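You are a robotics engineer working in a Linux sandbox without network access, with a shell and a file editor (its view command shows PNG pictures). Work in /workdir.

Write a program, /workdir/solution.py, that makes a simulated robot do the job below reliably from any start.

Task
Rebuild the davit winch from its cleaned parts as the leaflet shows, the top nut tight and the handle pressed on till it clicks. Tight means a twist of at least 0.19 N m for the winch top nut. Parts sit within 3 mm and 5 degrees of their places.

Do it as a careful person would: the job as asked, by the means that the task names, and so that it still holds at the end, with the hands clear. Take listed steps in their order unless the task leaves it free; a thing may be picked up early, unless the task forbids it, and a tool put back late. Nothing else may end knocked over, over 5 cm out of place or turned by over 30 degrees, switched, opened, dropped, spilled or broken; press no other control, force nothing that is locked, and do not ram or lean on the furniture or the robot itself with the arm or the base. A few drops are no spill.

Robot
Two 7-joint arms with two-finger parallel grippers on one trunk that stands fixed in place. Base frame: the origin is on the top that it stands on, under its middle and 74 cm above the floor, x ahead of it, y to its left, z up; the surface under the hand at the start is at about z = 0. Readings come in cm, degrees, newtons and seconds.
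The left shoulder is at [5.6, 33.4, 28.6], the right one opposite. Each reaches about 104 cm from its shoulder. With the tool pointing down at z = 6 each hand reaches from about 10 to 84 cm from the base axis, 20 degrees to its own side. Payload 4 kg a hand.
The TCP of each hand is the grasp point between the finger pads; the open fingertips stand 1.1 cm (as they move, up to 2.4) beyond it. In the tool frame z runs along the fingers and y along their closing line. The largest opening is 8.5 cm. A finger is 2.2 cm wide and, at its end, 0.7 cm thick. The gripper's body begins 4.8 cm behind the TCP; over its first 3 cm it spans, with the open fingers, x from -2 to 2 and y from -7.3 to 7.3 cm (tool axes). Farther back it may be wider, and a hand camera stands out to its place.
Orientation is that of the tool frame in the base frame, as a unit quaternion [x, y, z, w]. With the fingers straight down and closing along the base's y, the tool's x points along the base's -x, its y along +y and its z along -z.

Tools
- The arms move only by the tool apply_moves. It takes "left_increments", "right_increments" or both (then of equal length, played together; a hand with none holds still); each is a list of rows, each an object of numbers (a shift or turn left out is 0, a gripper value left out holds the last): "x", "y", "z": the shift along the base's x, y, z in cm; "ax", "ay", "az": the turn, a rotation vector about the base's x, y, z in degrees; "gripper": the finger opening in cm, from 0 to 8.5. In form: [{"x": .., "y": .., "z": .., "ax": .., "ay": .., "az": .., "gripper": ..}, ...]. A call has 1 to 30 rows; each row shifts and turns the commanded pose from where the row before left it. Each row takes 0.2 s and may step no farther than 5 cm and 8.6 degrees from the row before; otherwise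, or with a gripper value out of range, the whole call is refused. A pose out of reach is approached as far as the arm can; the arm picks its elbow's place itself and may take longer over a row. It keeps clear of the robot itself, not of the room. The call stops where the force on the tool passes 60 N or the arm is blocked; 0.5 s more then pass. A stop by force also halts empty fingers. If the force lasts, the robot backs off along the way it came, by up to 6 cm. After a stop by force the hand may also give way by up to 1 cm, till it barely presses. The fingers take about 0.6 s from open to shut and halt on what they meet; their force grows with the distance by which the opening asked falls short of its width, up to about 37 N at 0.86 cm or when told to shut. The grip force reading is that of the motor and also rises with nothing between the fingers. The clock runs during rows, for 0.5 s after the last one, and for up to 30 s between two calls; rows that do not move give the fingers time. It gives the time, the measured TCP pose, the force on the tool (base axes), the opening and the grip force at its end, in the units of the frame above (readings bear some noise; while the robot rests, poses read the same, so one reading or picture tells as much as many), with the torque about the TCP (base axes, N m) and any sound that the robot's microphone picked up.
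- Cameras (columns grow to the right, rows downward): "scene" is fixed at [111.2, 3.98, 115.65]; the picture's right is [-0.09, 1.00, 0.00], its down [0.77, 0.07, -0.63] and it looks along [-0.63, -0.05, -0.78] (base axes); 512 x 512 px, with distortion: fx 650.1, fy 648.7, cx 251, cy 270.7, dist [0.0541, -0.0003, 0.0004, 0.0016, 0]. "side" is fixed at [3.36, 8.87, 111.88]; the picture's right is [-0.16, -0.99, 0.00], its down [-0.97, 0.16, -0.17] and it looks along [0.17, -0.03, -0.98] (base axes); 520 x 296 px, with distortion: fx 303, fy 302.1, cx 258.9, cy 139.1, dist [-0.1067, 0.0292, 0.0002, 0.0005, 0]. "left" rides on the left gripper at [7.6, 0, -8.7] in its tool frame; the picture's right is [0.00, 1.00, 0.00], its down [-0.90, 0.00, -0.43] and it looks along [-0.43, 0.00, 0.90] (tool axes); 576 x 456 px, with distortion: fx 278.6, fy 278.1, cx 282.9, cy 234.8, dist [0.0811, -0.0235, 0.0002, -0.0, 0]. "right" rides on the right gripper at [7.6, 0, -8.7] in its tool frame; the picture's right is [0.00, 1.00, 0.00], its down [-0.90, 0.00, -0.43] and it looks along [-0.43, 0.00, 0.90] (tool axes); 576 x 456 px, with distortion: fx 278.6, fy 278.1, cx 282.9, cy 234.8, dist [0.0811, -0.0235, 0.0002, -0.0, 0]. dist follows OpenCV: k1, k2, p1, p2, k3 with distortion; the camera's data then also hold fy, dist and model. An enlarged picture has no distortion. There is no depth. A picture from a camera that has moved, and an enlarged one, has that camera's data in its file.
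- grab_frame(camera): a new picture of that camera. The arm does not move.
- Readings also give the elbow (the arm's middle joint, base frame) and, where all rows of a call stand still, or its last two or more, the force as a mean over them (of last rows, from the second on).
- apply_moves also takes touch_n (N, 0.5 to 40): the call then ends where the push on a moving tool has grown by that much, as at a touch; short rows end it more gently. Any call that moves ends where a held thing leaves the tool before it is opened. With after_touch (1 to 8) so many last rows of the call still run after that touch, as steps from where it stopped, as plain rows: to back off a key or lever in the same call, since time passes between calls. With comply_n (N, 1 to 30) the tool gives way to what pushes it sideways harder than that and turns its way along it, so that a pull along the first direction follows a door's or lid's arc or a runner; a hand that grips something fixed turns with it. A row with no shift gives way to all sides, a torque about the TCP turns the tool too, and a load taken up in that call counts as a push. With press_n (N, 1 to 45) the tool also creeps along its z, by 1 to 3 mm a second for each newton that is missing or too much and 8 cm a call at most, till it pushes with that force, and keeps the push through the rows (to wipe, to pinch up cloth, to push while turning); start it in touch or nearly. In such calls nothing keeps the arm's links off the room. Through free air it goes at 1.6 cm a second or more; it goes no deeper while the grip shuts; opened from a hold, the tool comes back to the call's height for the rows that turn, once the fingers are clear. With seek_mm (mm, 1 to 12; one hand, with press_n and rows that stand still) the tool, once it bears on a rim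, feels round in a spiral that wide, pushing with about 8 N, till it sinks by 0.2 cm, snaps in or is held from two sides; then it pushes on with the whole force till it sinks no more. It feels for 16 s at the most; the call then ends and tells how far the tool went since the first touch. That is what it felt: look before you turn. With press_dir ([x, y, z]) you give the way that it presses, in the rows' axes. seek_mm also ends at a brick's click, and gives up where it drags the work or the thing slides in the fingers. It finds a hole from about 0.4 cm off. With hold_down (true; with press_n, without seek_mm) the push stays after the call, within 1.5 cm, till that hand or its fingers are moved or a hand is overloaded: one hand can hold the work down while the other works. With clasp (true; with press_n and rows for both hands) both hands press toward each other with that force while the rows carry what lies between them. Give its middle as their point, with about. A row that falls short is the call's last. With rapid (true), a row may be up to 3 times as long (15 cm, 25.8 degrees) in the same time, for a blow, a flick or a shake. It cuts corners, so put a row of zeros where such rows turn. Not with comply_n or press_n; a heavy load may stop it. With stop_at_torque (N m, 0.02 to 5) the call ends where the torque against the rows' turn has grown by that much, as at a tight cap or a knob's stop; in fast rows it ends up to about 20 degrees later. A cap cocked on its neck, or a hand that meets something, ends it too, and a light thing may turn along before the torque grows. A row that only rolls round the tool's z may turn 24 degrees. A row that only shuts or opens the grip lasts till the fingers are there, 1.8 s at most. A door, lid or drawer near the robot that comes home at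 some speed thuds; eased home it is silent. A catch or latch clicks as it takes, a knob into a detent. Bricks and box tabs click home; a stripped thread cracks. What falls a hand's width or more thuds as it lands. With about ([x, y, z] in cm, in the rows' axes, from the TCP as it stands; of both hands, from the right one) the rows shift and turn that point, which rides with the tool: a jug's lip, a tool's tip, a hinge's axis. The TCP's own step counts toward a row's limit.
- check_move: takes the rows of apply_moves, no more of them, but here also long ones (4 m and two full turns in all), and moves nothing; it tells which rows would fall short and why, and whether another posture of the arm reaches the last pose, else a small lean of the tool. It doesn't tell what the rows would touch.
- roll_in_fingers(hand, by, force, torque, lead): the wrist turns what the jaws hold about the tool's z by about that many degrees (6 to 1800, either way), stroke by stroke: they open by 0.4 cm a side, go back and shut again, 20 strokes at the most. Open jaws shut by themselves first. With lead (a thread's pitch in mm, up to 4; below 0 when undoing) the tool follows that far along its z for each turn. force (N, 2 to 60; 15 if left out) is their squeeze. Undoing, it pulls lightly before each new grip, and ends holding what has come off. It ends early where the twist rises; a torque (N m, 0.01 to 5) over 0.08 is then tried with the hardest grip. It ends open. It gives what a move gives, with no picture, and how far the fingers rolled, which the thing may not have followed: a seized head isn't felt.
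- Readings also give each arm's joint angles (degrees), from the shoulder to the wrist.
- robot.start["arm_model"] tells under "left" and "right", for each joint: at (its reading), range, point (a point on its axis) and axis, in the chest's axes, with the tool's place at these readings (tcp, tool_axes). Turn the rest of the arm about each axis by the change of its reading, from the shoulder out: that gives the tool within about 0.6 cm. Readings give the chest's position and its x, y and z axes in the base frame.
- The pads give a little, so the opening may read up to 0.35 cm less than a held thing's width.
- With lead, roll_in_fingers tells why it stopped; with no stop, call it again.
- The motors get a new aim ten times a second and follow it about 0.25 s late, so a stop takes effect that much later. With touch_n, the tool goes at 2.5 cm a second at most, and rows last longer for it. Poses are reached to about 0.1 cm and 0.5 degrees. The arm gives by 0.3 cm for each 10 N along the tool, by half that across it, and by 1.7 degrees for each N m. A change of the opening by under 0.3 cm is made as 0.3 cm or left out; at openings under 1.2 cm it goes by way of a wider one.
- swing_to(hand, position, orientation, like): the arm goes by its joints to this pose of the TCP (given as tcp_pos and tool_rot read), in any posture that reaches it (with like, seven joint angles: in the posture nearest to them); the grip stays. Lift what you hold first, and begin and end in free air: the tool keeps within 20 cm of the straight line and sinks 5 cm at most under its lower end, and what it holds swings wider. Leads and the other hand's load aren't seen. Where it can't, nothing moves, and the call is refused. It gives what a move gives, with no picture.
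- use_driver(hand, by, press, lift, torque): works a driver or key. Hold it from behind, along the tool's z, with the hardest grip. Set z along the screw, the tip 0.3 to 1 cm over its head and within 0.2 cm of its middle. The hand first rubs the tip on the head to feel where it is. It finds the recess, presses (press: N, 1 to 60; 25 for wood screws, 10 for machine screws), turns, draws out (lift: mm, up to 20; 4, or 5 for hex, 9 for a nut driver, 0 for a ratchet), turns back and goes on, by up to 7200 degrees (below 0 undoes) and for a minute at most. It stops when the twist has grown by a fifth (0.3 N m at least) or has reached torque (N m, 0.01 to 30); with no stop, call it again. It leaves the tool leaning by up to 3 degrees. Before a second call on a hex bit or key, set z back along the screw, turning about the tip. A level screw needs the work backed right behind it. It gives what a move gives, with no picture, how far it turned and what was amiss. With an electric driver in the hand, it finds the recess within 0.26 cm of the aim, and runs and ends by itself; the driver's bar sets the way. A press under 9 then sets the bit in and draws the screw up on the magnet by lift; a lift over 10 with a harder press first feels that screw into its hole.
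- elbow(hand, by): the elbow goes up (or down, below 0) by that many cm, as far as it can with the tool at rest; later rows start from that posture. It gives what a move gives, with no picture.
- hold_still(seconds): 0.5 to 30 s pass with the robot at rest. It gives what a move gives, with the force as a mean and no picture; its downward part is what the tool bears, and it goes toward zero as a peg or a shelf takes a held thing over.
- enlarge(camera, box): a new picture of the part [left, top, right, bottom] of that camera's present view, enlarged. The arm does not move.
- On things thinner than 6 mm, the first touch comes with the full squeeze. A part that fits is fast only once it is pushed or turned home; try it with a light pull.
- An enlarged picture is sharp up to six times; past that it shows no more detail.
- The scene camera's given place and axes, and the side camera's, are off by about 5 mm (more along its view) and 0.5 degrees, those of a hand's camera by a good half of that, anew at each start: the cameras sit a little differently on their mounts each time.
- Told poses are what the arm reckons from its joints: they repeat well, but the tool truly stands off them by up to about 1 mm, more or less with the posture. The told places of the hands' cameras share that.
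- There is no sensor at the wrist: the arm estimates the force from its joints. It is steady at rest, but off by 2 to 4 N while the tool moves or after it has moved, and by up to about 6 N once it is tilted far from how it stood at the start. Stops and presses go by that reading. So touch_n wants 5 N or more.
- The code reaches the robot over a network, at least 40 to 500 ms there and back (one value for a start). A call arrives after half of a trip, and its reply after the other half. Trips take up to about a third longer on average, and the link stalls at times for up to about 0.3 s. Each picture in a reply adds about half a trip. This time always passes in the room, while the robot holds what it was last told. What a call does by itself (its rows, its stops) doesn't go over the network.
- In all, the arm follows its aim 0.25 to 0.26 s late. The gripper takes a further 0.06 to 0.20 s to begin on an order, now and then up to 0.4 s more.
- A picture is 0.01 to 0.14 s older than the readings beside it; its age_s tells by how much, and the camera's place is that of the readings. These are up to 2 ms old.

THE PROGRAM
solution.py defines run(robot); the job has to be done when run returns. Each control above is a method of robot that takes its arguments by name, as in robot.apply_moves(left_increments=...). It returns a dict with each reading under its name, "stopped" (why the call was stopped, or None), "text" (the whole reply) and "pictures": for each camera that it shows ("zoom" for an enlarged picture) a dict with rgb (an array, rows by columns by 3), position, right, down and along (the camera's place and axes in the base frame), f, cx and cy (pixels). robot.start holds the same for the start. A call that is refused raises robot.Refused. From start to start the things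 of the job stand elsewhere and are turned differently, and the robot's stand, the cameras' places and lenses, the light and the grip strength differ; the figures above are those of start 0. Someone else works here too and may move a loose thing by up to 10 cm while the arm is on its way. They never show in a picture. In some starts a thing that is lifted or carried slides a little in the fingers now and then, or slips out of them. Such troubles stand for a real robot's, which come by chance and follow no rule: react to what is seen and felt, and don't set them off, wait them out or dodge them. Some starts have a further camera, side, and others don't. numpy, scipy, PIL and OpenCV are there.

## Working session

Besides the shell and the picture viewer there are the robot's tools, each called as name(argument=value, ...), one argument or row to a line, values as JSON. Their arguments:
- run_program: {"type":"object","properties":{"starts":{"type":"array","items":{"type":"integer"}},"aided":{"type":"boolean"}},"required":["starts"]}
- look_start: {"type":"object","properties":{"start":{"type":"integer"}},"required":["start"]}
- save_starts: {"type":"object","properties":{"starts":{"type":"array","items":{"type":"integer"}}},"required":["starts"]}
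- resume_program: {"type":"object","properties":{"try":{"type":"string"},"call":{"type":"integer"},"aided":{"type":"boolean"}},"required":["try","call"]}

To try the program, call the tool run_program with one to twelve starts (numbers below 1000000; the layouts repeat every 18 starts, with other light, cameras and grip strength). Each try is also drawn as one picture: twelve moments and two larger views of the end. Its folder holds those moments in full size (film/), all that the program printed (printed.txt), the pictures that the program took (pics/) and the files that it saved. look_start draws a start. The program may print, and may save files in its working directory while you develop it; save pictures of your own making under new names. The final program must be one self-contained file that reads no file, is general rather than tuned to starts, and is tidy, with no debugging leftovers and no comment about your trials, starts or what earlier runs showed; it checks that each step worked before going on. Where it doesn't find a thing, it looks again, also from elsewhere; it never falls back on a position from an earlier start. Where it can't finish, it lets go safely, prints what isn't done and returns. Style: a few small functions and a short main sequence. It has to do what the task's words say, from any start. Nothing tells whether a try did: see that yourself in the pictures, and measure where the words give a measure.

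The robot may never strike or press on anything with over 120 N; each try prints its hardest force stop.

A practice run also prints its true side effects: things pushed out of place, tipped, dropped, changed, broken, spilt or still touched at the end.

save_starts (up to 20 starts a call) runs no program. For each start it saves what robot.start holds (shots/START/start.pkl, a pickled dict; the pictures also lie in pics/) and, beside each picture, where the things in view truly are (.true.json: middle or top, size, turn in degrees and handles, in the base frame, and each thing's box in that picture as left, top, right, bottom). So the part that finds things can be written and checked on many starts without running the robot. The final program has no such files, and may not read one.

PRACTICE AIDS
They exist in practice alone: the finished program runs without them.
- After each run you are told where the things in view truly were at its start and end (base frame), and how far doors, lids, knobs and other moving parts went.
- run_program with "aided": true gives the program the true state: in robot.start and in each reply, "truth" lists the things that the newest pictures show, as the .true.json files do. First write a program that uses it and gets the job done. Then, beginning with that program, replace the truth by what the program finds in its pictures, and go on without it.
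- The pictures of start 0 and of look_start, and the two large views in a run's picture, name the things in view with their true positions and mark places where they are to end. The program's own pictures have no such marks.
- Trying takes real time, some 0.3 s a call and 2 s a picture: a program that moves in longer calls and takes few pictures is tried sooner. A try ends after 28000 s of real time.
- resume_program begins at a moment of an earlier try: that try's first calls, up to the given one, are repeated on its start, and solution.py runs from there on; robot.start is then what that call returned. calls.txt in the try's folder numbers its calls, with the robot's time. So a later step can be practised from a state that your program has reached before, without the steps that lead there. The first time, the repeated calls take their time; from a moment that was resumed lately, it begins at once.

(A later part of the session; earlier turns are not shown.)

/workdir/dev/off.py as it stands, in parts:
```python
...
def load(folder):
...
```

```bash
cd /workdir && cat src/45_bench.py src/48_find.py src/25_kinds.py
```

```text
# ---------------------------------------------------------------- the bench

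TRAY_TOP, LIKELY, SURE = 1.2, 0.4, 0.5
TRAY_RIM = Shape([solid for side in (1, -1) for solid in box((16.6 * side, 17.4 * side), (-40, 40), (-1.2, 0.6))
                  + box((-17.4, 17.4), (39.15 * side, 40 * side), (-1.2, 0.6))], spacing=0.3)
PLATE_STAND = Shape(rod((1.7, 0), (1.7, 0.9), at=(10, -32)) + rod((0.6, 0.9), (0.6, 2), at=(10, -32)))
LEAFLET = Shape([solid for z in range(0, 30, 3) for solid in box((0, 0.1), (-21, 21), (z, z + 3))], plain=True,
                marks=[np.array([(0, -21, 0), (0, 21, 0), (0, 21, 29.7), (0, -21, 29.7)])], spacing=0.5)
COLUMN = Shape(rod(*[(5.3, z) for z in range(0, 34, 3)], sides=24), spacing=1)
TRUNK = Shape(rod(*[(3.2 if z > 12 else 5, z) for z in range(0, 34, 3)], sides=24), spacing=1)


class Bench:
    """The arms, and all that is known of the things on the table."""

    def __init__(self, robot):
        self.robot, self.arms = robot, [Arm(robot, "left"), Arm(robot, "right")]
        self.arm, self.base, self.leaflet, self.step, self.parts, self.failures = None, None, None, STEPS[0], [], []
        self.posts = [(TRUNK, shift(1.6) @ turn(y=-15))] + [(COLUMN, shift(*arm.shoulder[:2])) for arm in self.arms]

    def floor(self, points):
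        """The height on which a part rests at these points: the next seat, the pedestal, the plate's stand, the tray or the table."""
        x, y, _ = apply(inv(self.base), points).T
        (seat_x, seat_y, seat_z), radius = self.step.seat[:3, 3], np.hypot(x, y)
        levels = [(np.hypot(x - seat_x, y - seat_y) < 0.9, TRAY_TOP + seat_z), ((radius < 4.49) & (seat_z > 3.5), 5.05),
                  (radius < 5.46, 3.17), (np.maximum(abs(x), abs(y)) < 7.5, 2.03),
                  (np.hypot(x - 10, y + 32) < 1.7, 2.1), ((abs(x) < 17) & (abs(y) < 39.6), TRAY_TOP)]
        return np.select(*zip(*levels), 0.0)[()]

    def things(self, *without):
        """The shapes and poses of everything but these parts."""
        return [(PEDESTAL.shape, self.base), (TRAY_RIM, self.base), (LEAFLET, self.leaflet), *self.posts,
                *[(part.kind.shape, part.pose) for part in self.parts if part not in without]]

    def cloud(self, *without):
        return np.vstack([apply(pose, shape.cloud) for shape, pose in self.things(*without) + [(PLATE_STAND, self.base)]])

    def has_room(self, part):
        """Whether the part can be there: on the table, not under the leaflet, not in the robot and not through the tray's rim."""
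        x, y, _ = apply(inv(self.leaflet), part.middle)
        return (part.middle[0] > -7 and abs(part.middle[1] - self.base[1, 3]) < 52 and (x < -2 or abs(y) > 22)
                and not any(shape.encloses(apply(inv(pose), [part.middle])) for shape, pose in self.posts)
                and not part.kind.shape.encloses(apply(inv(part.pose) @ self.base, TRAY_RIM.cloud)))

    def loose(self, kind):
        return sorted((part for part in self.parts if part.kind is kind and not part.seated), key=lambda part: -part.support)

    def lacks(self, kind):
        return sum(step.kind is kind for step in STEPS) > sum(part.kind is kind and part.support > SURE for part in self.parts)

    def add(self, part):
        """Note a part, in the stead of any that was thought to fill the same space."""
        space = cKDTree(apply(part.pose, part.kind.shape.cloud))
        self.parts = [part] + [other for other in self.parts
                               if other.seated or space.query(apply(other.pose, other.kind.shape.cloud))[0].mean() > 0.8]

    def use(self, arm):
        """Move the other arm out of this one's way."""
        if arm is not self.arm:
            self.arms[arm is self.arms[0]].park()
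            self.arm = arm
        return arm


# ---------------------------------------------------------------- finding

RESTING = 1, 0.02, 0.3, 10


def spot_pedestal(view):
    """The pedestal's pose in this picture alone, where the camera may be nearer or farther than told."""
    shape, poses = PEDESTAL.shape, []
    for (_, guess), level in product(search(view, DECK, np.eye(4), 90, TRAY_TOP), (0, -0.8, 0.8)):
        middle = apply(guess, DECK.middle)
        pose = fit(view, shape, shift(*view.ground(view.project(middle), middle[2] + level) - middle) @ guess, (1, 1, 2, 3), 0.3)
        poses += [pose @ turn(z=yaw) for yaw in range(0, 360, 90)]
    view.cover([])
    pose = fit(view, shape, max(poses, key=lambda pose: support(view, shape, pose)), (1, 1, 2, 3))
    log('pedestal', difference(np.eye(4), pose), support(view, shape, pose))  # DEV
    if support(view, shape, pose) < SURE:
        raise Trouble("the pedestal is not to be seen")
    return pose


def calibrate(bench, arm):
    """Work out from three views of the pedestal where it stands, and how this camera sits on its hand."""
    middle, views = bench.base[:3, 3] + (0, 0, 5), []
    for yaw, tilt in (90, 30), (180, 0), (270, 0):
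        bench.use(arm).travel(viewpoint(middle, 29, yaw * arm.side, tilt, 22))
        arm.rest()
        views.append(arm.look(middle, 22))
    poses = [spot_pedestal(view) for view in views]
    marks = [(6, 0, 1), (-6, 0, 1), (0, 6, 1), (0, -6, 1), (0, 0, 15)]
    pixels = [view.project(apply(pose, marks)) for view, pose in zip(views, poses)]

    def misses(values):
        arm.mount = nudge(np.eye(4), values[:6])
        bench.base = shift(*values[6:8], TRAY_TOP) @ turn(z=values[8])
        return np.r_[np.ravel([view.project(apply(bench.base, marks)) for view in views]) - np.ravel(pixels), values[:6]]

    if abs(misses(least_squares(misses, np.r_[np.zeros(6), poses[0][:2, 3], yaw_of(poses[0])]).x)).max() > 4:
        raise Trouble("the views of the pedestal disagree")
    log('calib', arm.name, difference(np.eye(4), arm.mount), difference(np.eye(4), bench.base))  # DEV


def find_leaflet(bench, view):
    """Note where the leaflet stands behind the tray, so as to keep clear of it."""
    poses = [fit(view, LEAFLET, bench.base @ shift(18.55, y, -TRAY_TOP) @ turn(y=27), (1, 0.05, 1, 2), 0.7)
             for y in np.arange(-25, 25, 1.0)]
    bench.leaflet = max(poses, key=lambda pose: support(view, LEAFLET, pose))
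    log('leaflet', bench.leaflet[:3, 3], np.sort([support(view, LEAFLET, pose) for pose in poses])[-8:])  # DEV


def get_bearings(bench):
    """Find the pedestal and the leaflet, and calibrate both cameras."""
    arm = bench.use(bench.arms[1])
    for y, yaw in (0, -180), (-15, -150), (15, -210), (0, -120):
        try:
            point = np.array([42, y, TRAY_TOP])
            arm.travel(viewpoint(point, 45, yaw, 5))
            wide = arm.look(point, 75)
            bench.base = spot_pedestal(arm.look(point - (7, 0, 0), 50))
            calibrate(bench, arm)
            calibrate(bench, bench.arms[0])
            return find_leaflet(bench, wide)
        except Trouble:
            bench.use(arm)
    raise Trouble("the pedestal was not found")


def sighting(view, kind, guess, slack=RESTING, reach=0.2, trust=1.0):
    """The part fitted near the guess."""
    pose = fit(view, kind.shape, guess, slack, reach)
    return Part(kind, pose, trust * support(view, kind.shape, pose))


def surest(parts):
    return max(parts, key=lambda part: part.support)


def edge_length(view, part):
    return visible_edges(view, part.kind.shape, part.pose)[2].sum()


def foot_gap(bench, kind, pose):
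    """How far the part's lowest point is above what is under it."""
    corners = apply(pose, kind.shape.corners)
    foot = corners[corners[:, 2] < corners[:, 2].min() + 0.03].mean(0)
    return foot[2] - bench.floor(foot)


def grounded(bench, view, kind, pose):
    """The pose moved along the line of sight until the part rests on what is under it."""
    middle = apply(pose, kind.shape.middle)
    return shift(*view.ground(view.project(middle), middle[2] - foot_gap(bench, kind, pose)) - middle) @ pose


def jiggled(view, part):
    """Sightings of the part turned round or a little to one side, in case a shadow or a glint was taken for its edge."""
    steps = [shift(*polar(0.5, yaw_of(part.pose) + angle)) for angle in range(0, 360, 60)]
    steps.append(shift(*part.middle) @ turn(z=180) @ shift(*-part.middle))
    return [part] + [sighting(view, part.kind, step @ part.pose) for step in steps]


def leaning(bench, view, part, others):
    """Sightings of the part as leaning on one of the other things, or as lying on top of one."""
    kind, found = part.kind, []
    for axis in np.array([(0, 0), (1, 0), (-1, 0), (0, 1), (0, -1)]) * min(16, 90 / kind.shape.size[0]):
        tipped = shift(*part.middle) @ turn(*axis) @ shift(*-part.middle) @ part.pose
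        free = sighting(view, kind, tipped, (1, 0.5, 15, 10), 0.25, 0.75)
        found += [free] * int(foot_gap(bench, kind, free.pose) > 0.2)
        pose = grounded(bench, view, kind, free.pose)
        propped = others.query(apply(pose, kind.shape.cloud))[0].min() < 0.4
        found.append(sighting(view, kind, pose, (1, 0.03, 15, 10), 0.1, 0.9 if propped else 0.75))
    return found


def likeliest(view, kinds, level, near=None):
    """The likeliest parts on that level, in each way in which they can rest; the best one first."""
    guesses = [Part(kind, pose, score) for kind in kinds for rest, period in kind.rests
               for score, pose in search(view, kind.shape, rest, period, level, near)]
    return sorted(guesses, key=lambda guess: -guess.support)


def identify(bench, view, kinds, known=None):
    """The part of these kinds that explains the most edges round the picture's point, or None."""
    point, things, others = view.point, bench.things(known), cKDTree(bench.cloud(known))
    dump(bench, 'identify', point=point, kinds=[k.name for k in kinds], known=bench.parts.index(known) if known else None)  # DEV
    view.cover(things, decks=False)
    view.screen(things, circle(1.5, point[2] + 0.5, point, 12))
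    guesses = [replace(guess, pose=grounded(bench, view, guess.kind, guess.pose)) for guess in likeliest(view, kinds, bench.floor(point), point)]
    resting = [sighting(view, guess.kind, guess.pose) for guess in guesses + [known] * bool(known)]
    resting.sort(key=lambda part: (0.2 - part.support) * edge_length(view, part))
    resting = [surest(jiggled(view, part)) for part in resting[:3]]
    found = [((seen.support - 0.2) * edge_length(view, part), seen)
             for part in resting for seen in [part] + leaning(bench, view, part, others) if bench.has_room(seen)]
    _, part = max(found, key=itemgetter(0), default=(0, None))
    log_found(bench, view, point, resting, found, part)  # DEV
    expected = part and known and norm(part.middle - known.middle) < 0.6
    return part if part and part.support > LIKELY - 0.1 * bool(expected) else None


def look_again(bench, arm, part):
    """Bring the part's pose up to date from close by."""
    seen = identify(bench, arm.look(part.middle, max(part.kind.shape.size) + 6), [part.kind], part)
    if not seen:
        bench.parts.remove(part)
        raise Trouble(f"the {part.kind.name} is not where it should be")
    part.pose, part.support = seen.pose, max(part.support, seen.support)


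def scan(bench, arm, view, effort):
    """Bring what is known of the loose parts in this picture up to date. With more effort, fainter signs count."""
    def examine(point, kinds, width):
        part = identify(bench, arm.look(point, width), kinds)
        if part:
            bench.add(part)

    least, tried = 0.1 * 0.8 ** min(effort, 4), []
    for part in [part for part in bench.parts if not part.seated and view.shows(part.middle[None])[0]]:
        if sighting(view, part.kind, part.pose, (0.2, 0.1, 1, 5), 0.1).support < (0.25 if part.support > SURE else LIKELY):
            bench.parts.remove(part)
    for kind in filter(bench.lacks, BIG_KINDS):
        view.cover(bench.things(), decks=not effort)
        for guess in likeliest(view, [kind], TRAY_TOP)[:1 + bool(effort)]:
            if guess.support > 1.5 * least and bench.lacks(kind):
                examine(guess.middle, [kind], max(kind.shape.size) + 8)
    while len(tried) < 14 and any(map(bench.lacks, SMALL_KINDS)):
        view.cover(bench.things() + tried, decks=not effort)
        pixel, share = busiest(view)
        if share < least:
            break
        point = view.ground(pixel, TRAY_TOP + 1)
        examine(view.ground(pixel, bench.floor(point) + 1), SMALL_KINDS, 11)
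        tried.append((SMALL_GEAR.shape, shift(*point[:2], TRAY_TOP)))


def survey(bench, wanted, near, effort=0):
    """Look over the table, beginning near that point, until no part of the wanted kinds is lacking.

    With more effort the views come from other sides, and take in the table behind the arms.
    """
    cells = [(apply(bench.base, (x, y, 0)), (180, 130, 230)[effort % 3], tilt)
             for x, tilt in ((9, 5), (-15, -10)) for y in (31, 0, -31)]
    cells += [(arm.shoulder * (0.5, 1, 0), 90, 35) for arm in bench.arms if effort]
    for point, yaw, tilt in sorted(cells, key=lambda cell: norm(cell[0] - near)):
        if not any(map(bench.lacks, wanted)):
            break
        across = point[1] - bench.base[1, 3]
        arm = bench.use(bench.arm if abs(across) < 15 else bench.arms[int(across < 0)])
        arm.travel(viewpoint(point, 40, yaw * arm.side, tilt))
        arm.rest()
        scan(bench, arm, arm.look(point, 41 + 10 * (effort > 1)), effort)


# ---------------------------------------------------------------- parts

@dataclass(eq=False)
class Kind:
    """A sort of part, the same after a turn by its period (0 if round), which may also lie in other ways.

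    It is gripped across its width with the lowest point of the pads at the grip point,
    at one of the tilts, and at one of the yaws or at any. If only a piece of it is fit to be pinched, that is its core.
    """
    name: str
    shape: Shape
    period: float
    lying: tuple
    width: float = 0.0
    grip: tuple = (0, 0, 0.25)
    tilts: tuple = (0, 26, 38, 45, 52, 60)
    yaws: tuple = ()
    core: list = None

    @property
    def rests(self):
        return [(np.eye(4), self.period)] + [(rest, 360) for rest in self.lying]


def on_side(*rolls):
    return [turn(x=90) @ turn(z=roll) for roll in rolls]


PEDESTAL = Kind("pedestal", pedestal_shape(), 90, ())
DECK = Shape(PEDESTAL.shape.solids[:3], spacing=0.25)
LARGE_GEAR = Kind("large gear", gear(2.05, 1.835, 1.228, 25), 14.4, on_side(0, 7.2), 4.1)
SMALL_GEAR = Kind("small gear", gear(1.34, 1.13, 0.428, 16), 22.5, on_side(0, 11.25), 2.65)
CARRIER = Kind("carrier", carrier_shape(), 120, (), 3.52, (0, 0, 0.65), core=rod((1.76, 0.4), (1.76, 1.85)))
PAWL = Kind("pawl", pawl_shape(), 360, on_side(-9.4), 2.45, (0.64, 0, 0.25), yaws=(90, 270))
BEARING = Kind("bearing", tube(1.76, 2.6, 1.235, 1.29), 0, on_side(0), 3.52, (0, 0, 0.8))
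SPACER = Kind("spacer", tube(1.685, 1.6, 1.235, 1.336), 0, on_side(0), 3.37, (0, 0, 0.3))
DRUM = Kind("drum", drum_shape(), 0, (), 5.8, (0, 0, 8.8), (0,), core=rod((2.9, 8.2), (2.9, 10.3)))
PLATE = Kind("top plate", tube(2.6, 0.4, 0.94, 1.04), 0, (), 5.2, (0, 0, -0.1), (0,))
NUT = Kind("top nut", gear(1.755, 1.64, 0.93, 30, 1.2, 0.39), 12, on_side(0, 6), 3.46, (0, 0, 0.3), (0,))
HANDLE = Kind("handle", handle_shape(), 360, (turn(x=90), turn(x=-90)), 1.72, (6.5, 0, 0.35), (0,), (0,),
              box((6.5, 8.5), (-0.83, 0.83), (0.45, 1.37)))
SMALL_KINDS = LARGE_GEAR, SMALL_GEAR, PAWL, BEARING, SPACER, NUT
BIG_KINDS = DRUM, HANDLE, CARRIER, PLATE


@dataclass(eq=False)
class Step:
    """A part, its seat on the pedestal, the top of the pin or shaft that it goes over, and how far short it is let go."""
    kind: Kind
    seat: np.ndarray
    top: float = 15.8
    short: float = 0.0


# The order of the leaflet. The small gears are turned so that they mesh with the large one.
STEPS = [Step(LARGE_GEAR, shift(z=1.97)),
         *[Step(SMALL_GEAR, shift(*polar(PIN_RING, angle), 1.97) @ turn(z=11.25 + angle * 41 / 16), 4.27) for angle in (0, 120, 240)],
         Step(CARRIER, shift(z=3.4)),
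         *[Step(PAWL, shift(z=3.48) @ seat, 5.05) for seat in PAWL_SEATS],
         Step(BEARING, shift(z=5.26)), Step(SPACER, shift(z=7.86)), Step(BEARING, shift(z=9.46)),
         Step(DRUM, shift(z=1.97)), Step(PLATE, shift(z=12.48), short=0.5), Step(NUT, shift(z=12.88), short=1.3),
         Step(HANDLE, shift(z=14.4) @ turn(z=-90))]


@dataclass(eq=False)
class Part:
    kind: Kind
    pose: np.ndarray
    support: float = 0.0
    seated: bool = False

    @property
    def middle(self):
        return apply(self.pose, self.kind.shape.middle)
```

```bash
cd /workdir; cat tmp/ed.py; cat dev/sum.py; cat dev/build.sh
```

```text
def sub(path, old, new):
    path = '/workdir/src/' + [f for f in __import__('os').listdir('/workdir/src') if f.startswith(path)][0]
    s = open(path).read(); assert s.count(old) == 1, (path, old, s.count(old)); open(path, 'w').write(s.replace(old, new))
def redef(path, name, new):
    """Replace a top-level def (or a method, if name starts with spaces)."""
    import re
    path = '/workdir/src/' + [f for f in __import__('os').listdir('/workdir/src') if f.startswith(path)][0]
    s = open(path).read(); ind = name[:len(name) - len(name.lstrip())]
    m = re.search(r'^' + ind + r'def ' + name.strip() + r'\(.*\n(?:\n*' + ind + r'    .*\n)*', s, re.M); assert m, name
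    open(path, 'w').write(s[:m.start()] + new.lstrip('\n') + s[m.end():])
# short summary of runs: python3 dev/sum.py 014
import sys, glob, re
for d in sorted(glob.glob(f'/workdir/runs/{sys.argv[1]}*')):
    if not glob.glob(d + '/log.txt'): continue
    L = open(d + '/log.txt').read().splitlines()
    print('==', d.split('/')[-1], open(d + '/printed.txt').read().strip()[-230:])
    out, last = [], ''
    for l in L:
        l = re.sub(r' +', ' ', l).strip()
        if l.startswith(('TROUBLE', 'LOST', 'SURVEY', 'SWING')): out.append(l[:110] if not l.startswith('SWING') else 'SWING')
        elif l.startswith('PLAN aside'):
            k = 'aside ' + re.match(r'PLAN aside (.*?) (left|right)', l)[1]
            if k != last: out.append(k)
            last = k
        elif l.startswith('gripped'): last = ''
        elif l.startswith('RESULT'):
            m = re.match(r'RESULT (\d+) (.*?) \[(.*?)\]', l); v = [float(x) for x in m[3].split()]
            out.append(f'+{m[2].split()[0][:4]}' + (f'{v}' if max(map(abs, v[:3])) > .22 or max(map(abs, v[3:5])) > 2.5 else ''))
        elif l.startswith('pressed'): out.append('press' + l[-5:])
    print('  ', ' | '.join(out))
#!/bin/bash
cd /workdir
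if [ $# -eq 0 ]; then cat src/*.py | grep -v '# DEV$' > solution.py; else cat src/*.py "$@" > solution.py; fi
python3 -m py_compile solution.py
```

```bash
cd /workdir && cat tmp/w6.py tmp/v4.py tmp/v3.py; python3 - <<'E'
import pickle,glob
s=pickle.load(open(glob.glob('shots/*/start.pkl')[0],'rb'))
for k,v in s['arm_model']['left'].items(): print(k,v)
E
ls runs | tail -20; cat dev/rec.py
```

```text
exec(open('/workdir/dev/st.py').read())
np.set_printoptions(precision=0)
seen=set()
for d in sorted(sum([glob.glob(f'/workdir/runs/{a}*') for a in sys.argv[1:]],[])):
    last={}
    for n,(name,kw,o) in enumerate(pickles(d+'/rec.pkl')):
        if name=='swing_to':
            h=kw['hand']; j=np.array(last[h+'_joint angles']); like=np.array(kw['like'])
            key=(d,*(j//25),*(like//25))
            if key not in seen:
                seen.add(key)
                print(d[-11:],n,h[0],'load' if last[h+'_grasp_force']>10 else '    ',np.array(last[h+'_tcp_pos']),j,'->',np.array(kw['position']),like,o['refused'][:9] if 'refused' in o else ('OK',round(o['t']-last['t']),np.array(o[h+'_joint angles'])))
        if 'left_tcp_pos' in o: last=o
# fall-shorts with the state: run calls...
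import sys,pickle,re,numpy as np
exec(open('/workdir/src/10_poses.py').read()); np.set_printoptions(precision=0,suppress=True,linewidth=200)
def pickles(path):
    with open(path,'rb') as f:
        while True:
            try: yield pickle.load(f)
            except EOFError: return
r=sys.argv[1]; C=list(pickles(f'/workdir/runs/{r}/rec.pkl'))
for a in sys.argv[2:]:
    lo,hi=(list(map(int,a.split('-')))*2)[:2]
    for n in range(lo,hi+1):
        name,kw,o=C[n]; t=o.get('text') or o.get('refused') or ''
        h=kw.get('hand') or kw.get('camera') or ('left' if 'left_increments' in kw else 'right')
        why=' '.join(re.findall(r'\(row \d+: (.*?)\)\s*$',t,re.M))[:110] or o.get('refused','')
        s=''
        if h+'_tcp_pos' in o:
            P=np.eye(4); P[:3,:3]=Rotation.from_quat(o[h+'_tool_rot']).as_matrix(); p=np.array(o[h+'_tcp_pos'])
            s=f"{p} yaw {yaw_of(P):.0f} tilt {180-lean_of(P):.0f} wrist {p-31*P[:3,2]} elbow {np.array(o[h+'_elbow'])} j {np.array(o[h+'_joint angles'])}"
        if name=='swing_to': s+=f" -> {np.array(kw['position'])} like {np.array(kw['like'])}"
        print(n,name[:5],h,s,why)
import sys,pickle,collections,re,glob
def pickles(path):
    with open(path,'rb') as f:
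        while True:
            try: yield pickle.load(f)
            except EOFError: return
cnt=collections.Counter(); ex={}
for d in sorted(glob.glob(f'/workdir/runs/{sys.argv[1]}*')):
    for n,(name,kw,o) in enumerate(pickles(d+'/rec.pkl')):
        t=o.get('text') or o.get('refused') or ''
        if name=='check_move' and 'fall short' not in t: continue
        for l in t.split('\n'):
            if re.search('short|refus|no way|meet|blocked',l) :
                k=(name,re.sub(r'-?\d+(\.\d+)?','#',l)[:260]); cnt[k]+=1; ex.setdefault(k,[]).append(f"{d[-2:]}:{n}")
for k,v in cnt.most_common(25): print(v,k,ex[k][:5])
at [78.36, -18.31, 54.46, 94.78, 14.86, 95.92, 156.25]
range [[-175.0, 175.0], [-126.0, 126.0], [-175.0, 175.0], [2.0, 145.0], [-175.0, 175.0], [-117.0, 117.0], [-175.0, 175.0]]
point [[6.0, 33.0, -12.83], [6.53, 33.11, 0.0], [5.82, 39.71, 19.98], [4.22, 45.63, 40.11], [22.93, 36.72, 42.42], [32.57, 32.46, 43.51], [32.56, 32.44, 26.76]]
axis [[0.0, 0.0, -1.0], [0.9794, 0.2018, 0.0], [-0.0634, 0.3077, 0.9494], [0.4133, 0.874, -0.2557], [0.9105, -0.4005, 0.1028], [0.4027, 0.9153, -0.0006], [-0.0005, -0.0005, -1.0]]
slides [False, False, False, False, False, False, False]
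tcp [32.55, 32.43, 12.56]
tool_axes [[-1.0, 0.0, 0.0005], [0.0, 1.0, -0.0005], [-0.0005, -0.0005, -1.0]]
014_start30
014_start32
015_start8
016_start36
016_start37
016_start38
016_start39
016_start40
016_start41
016_start42
016_start43
016_start44
017_start8
018_start8
019_start45
019_start46
019_start47
019_start48
019_start49
019_start50

# ---- development recorder
import pickle as _pk, time as _tm
class Rec:
    def __init__(s, robot):
        s._r, s.start, s.Refused, s.log = robot, robot.start, robot.Refused, []
        s.n = -1; s._f = open('rec.pkl', 'wb'); s._put('start', {}, robot.start)
    def _put(s, name, kw, out):
        o = dict(out); s.last = out; s.n += 1
        if 'pictures' in o:
            o['pictures'] = {k: dict(v, rgb=cv2.imencode('.png', v['rgb'])[1]) for k, v in o['pictures'].items()}
        _pk.dump((name, kw, o), s._f); s._f.flush()
    def __getattr__(s, name):
        def call(**kw):
            try: out = getattr(s._r, name)(**kw)
            except s.Refused as e:
                s._put(name, kw, {'refused': str(e)}); raise
            s._put(name, kw, out); return out
        return call
```

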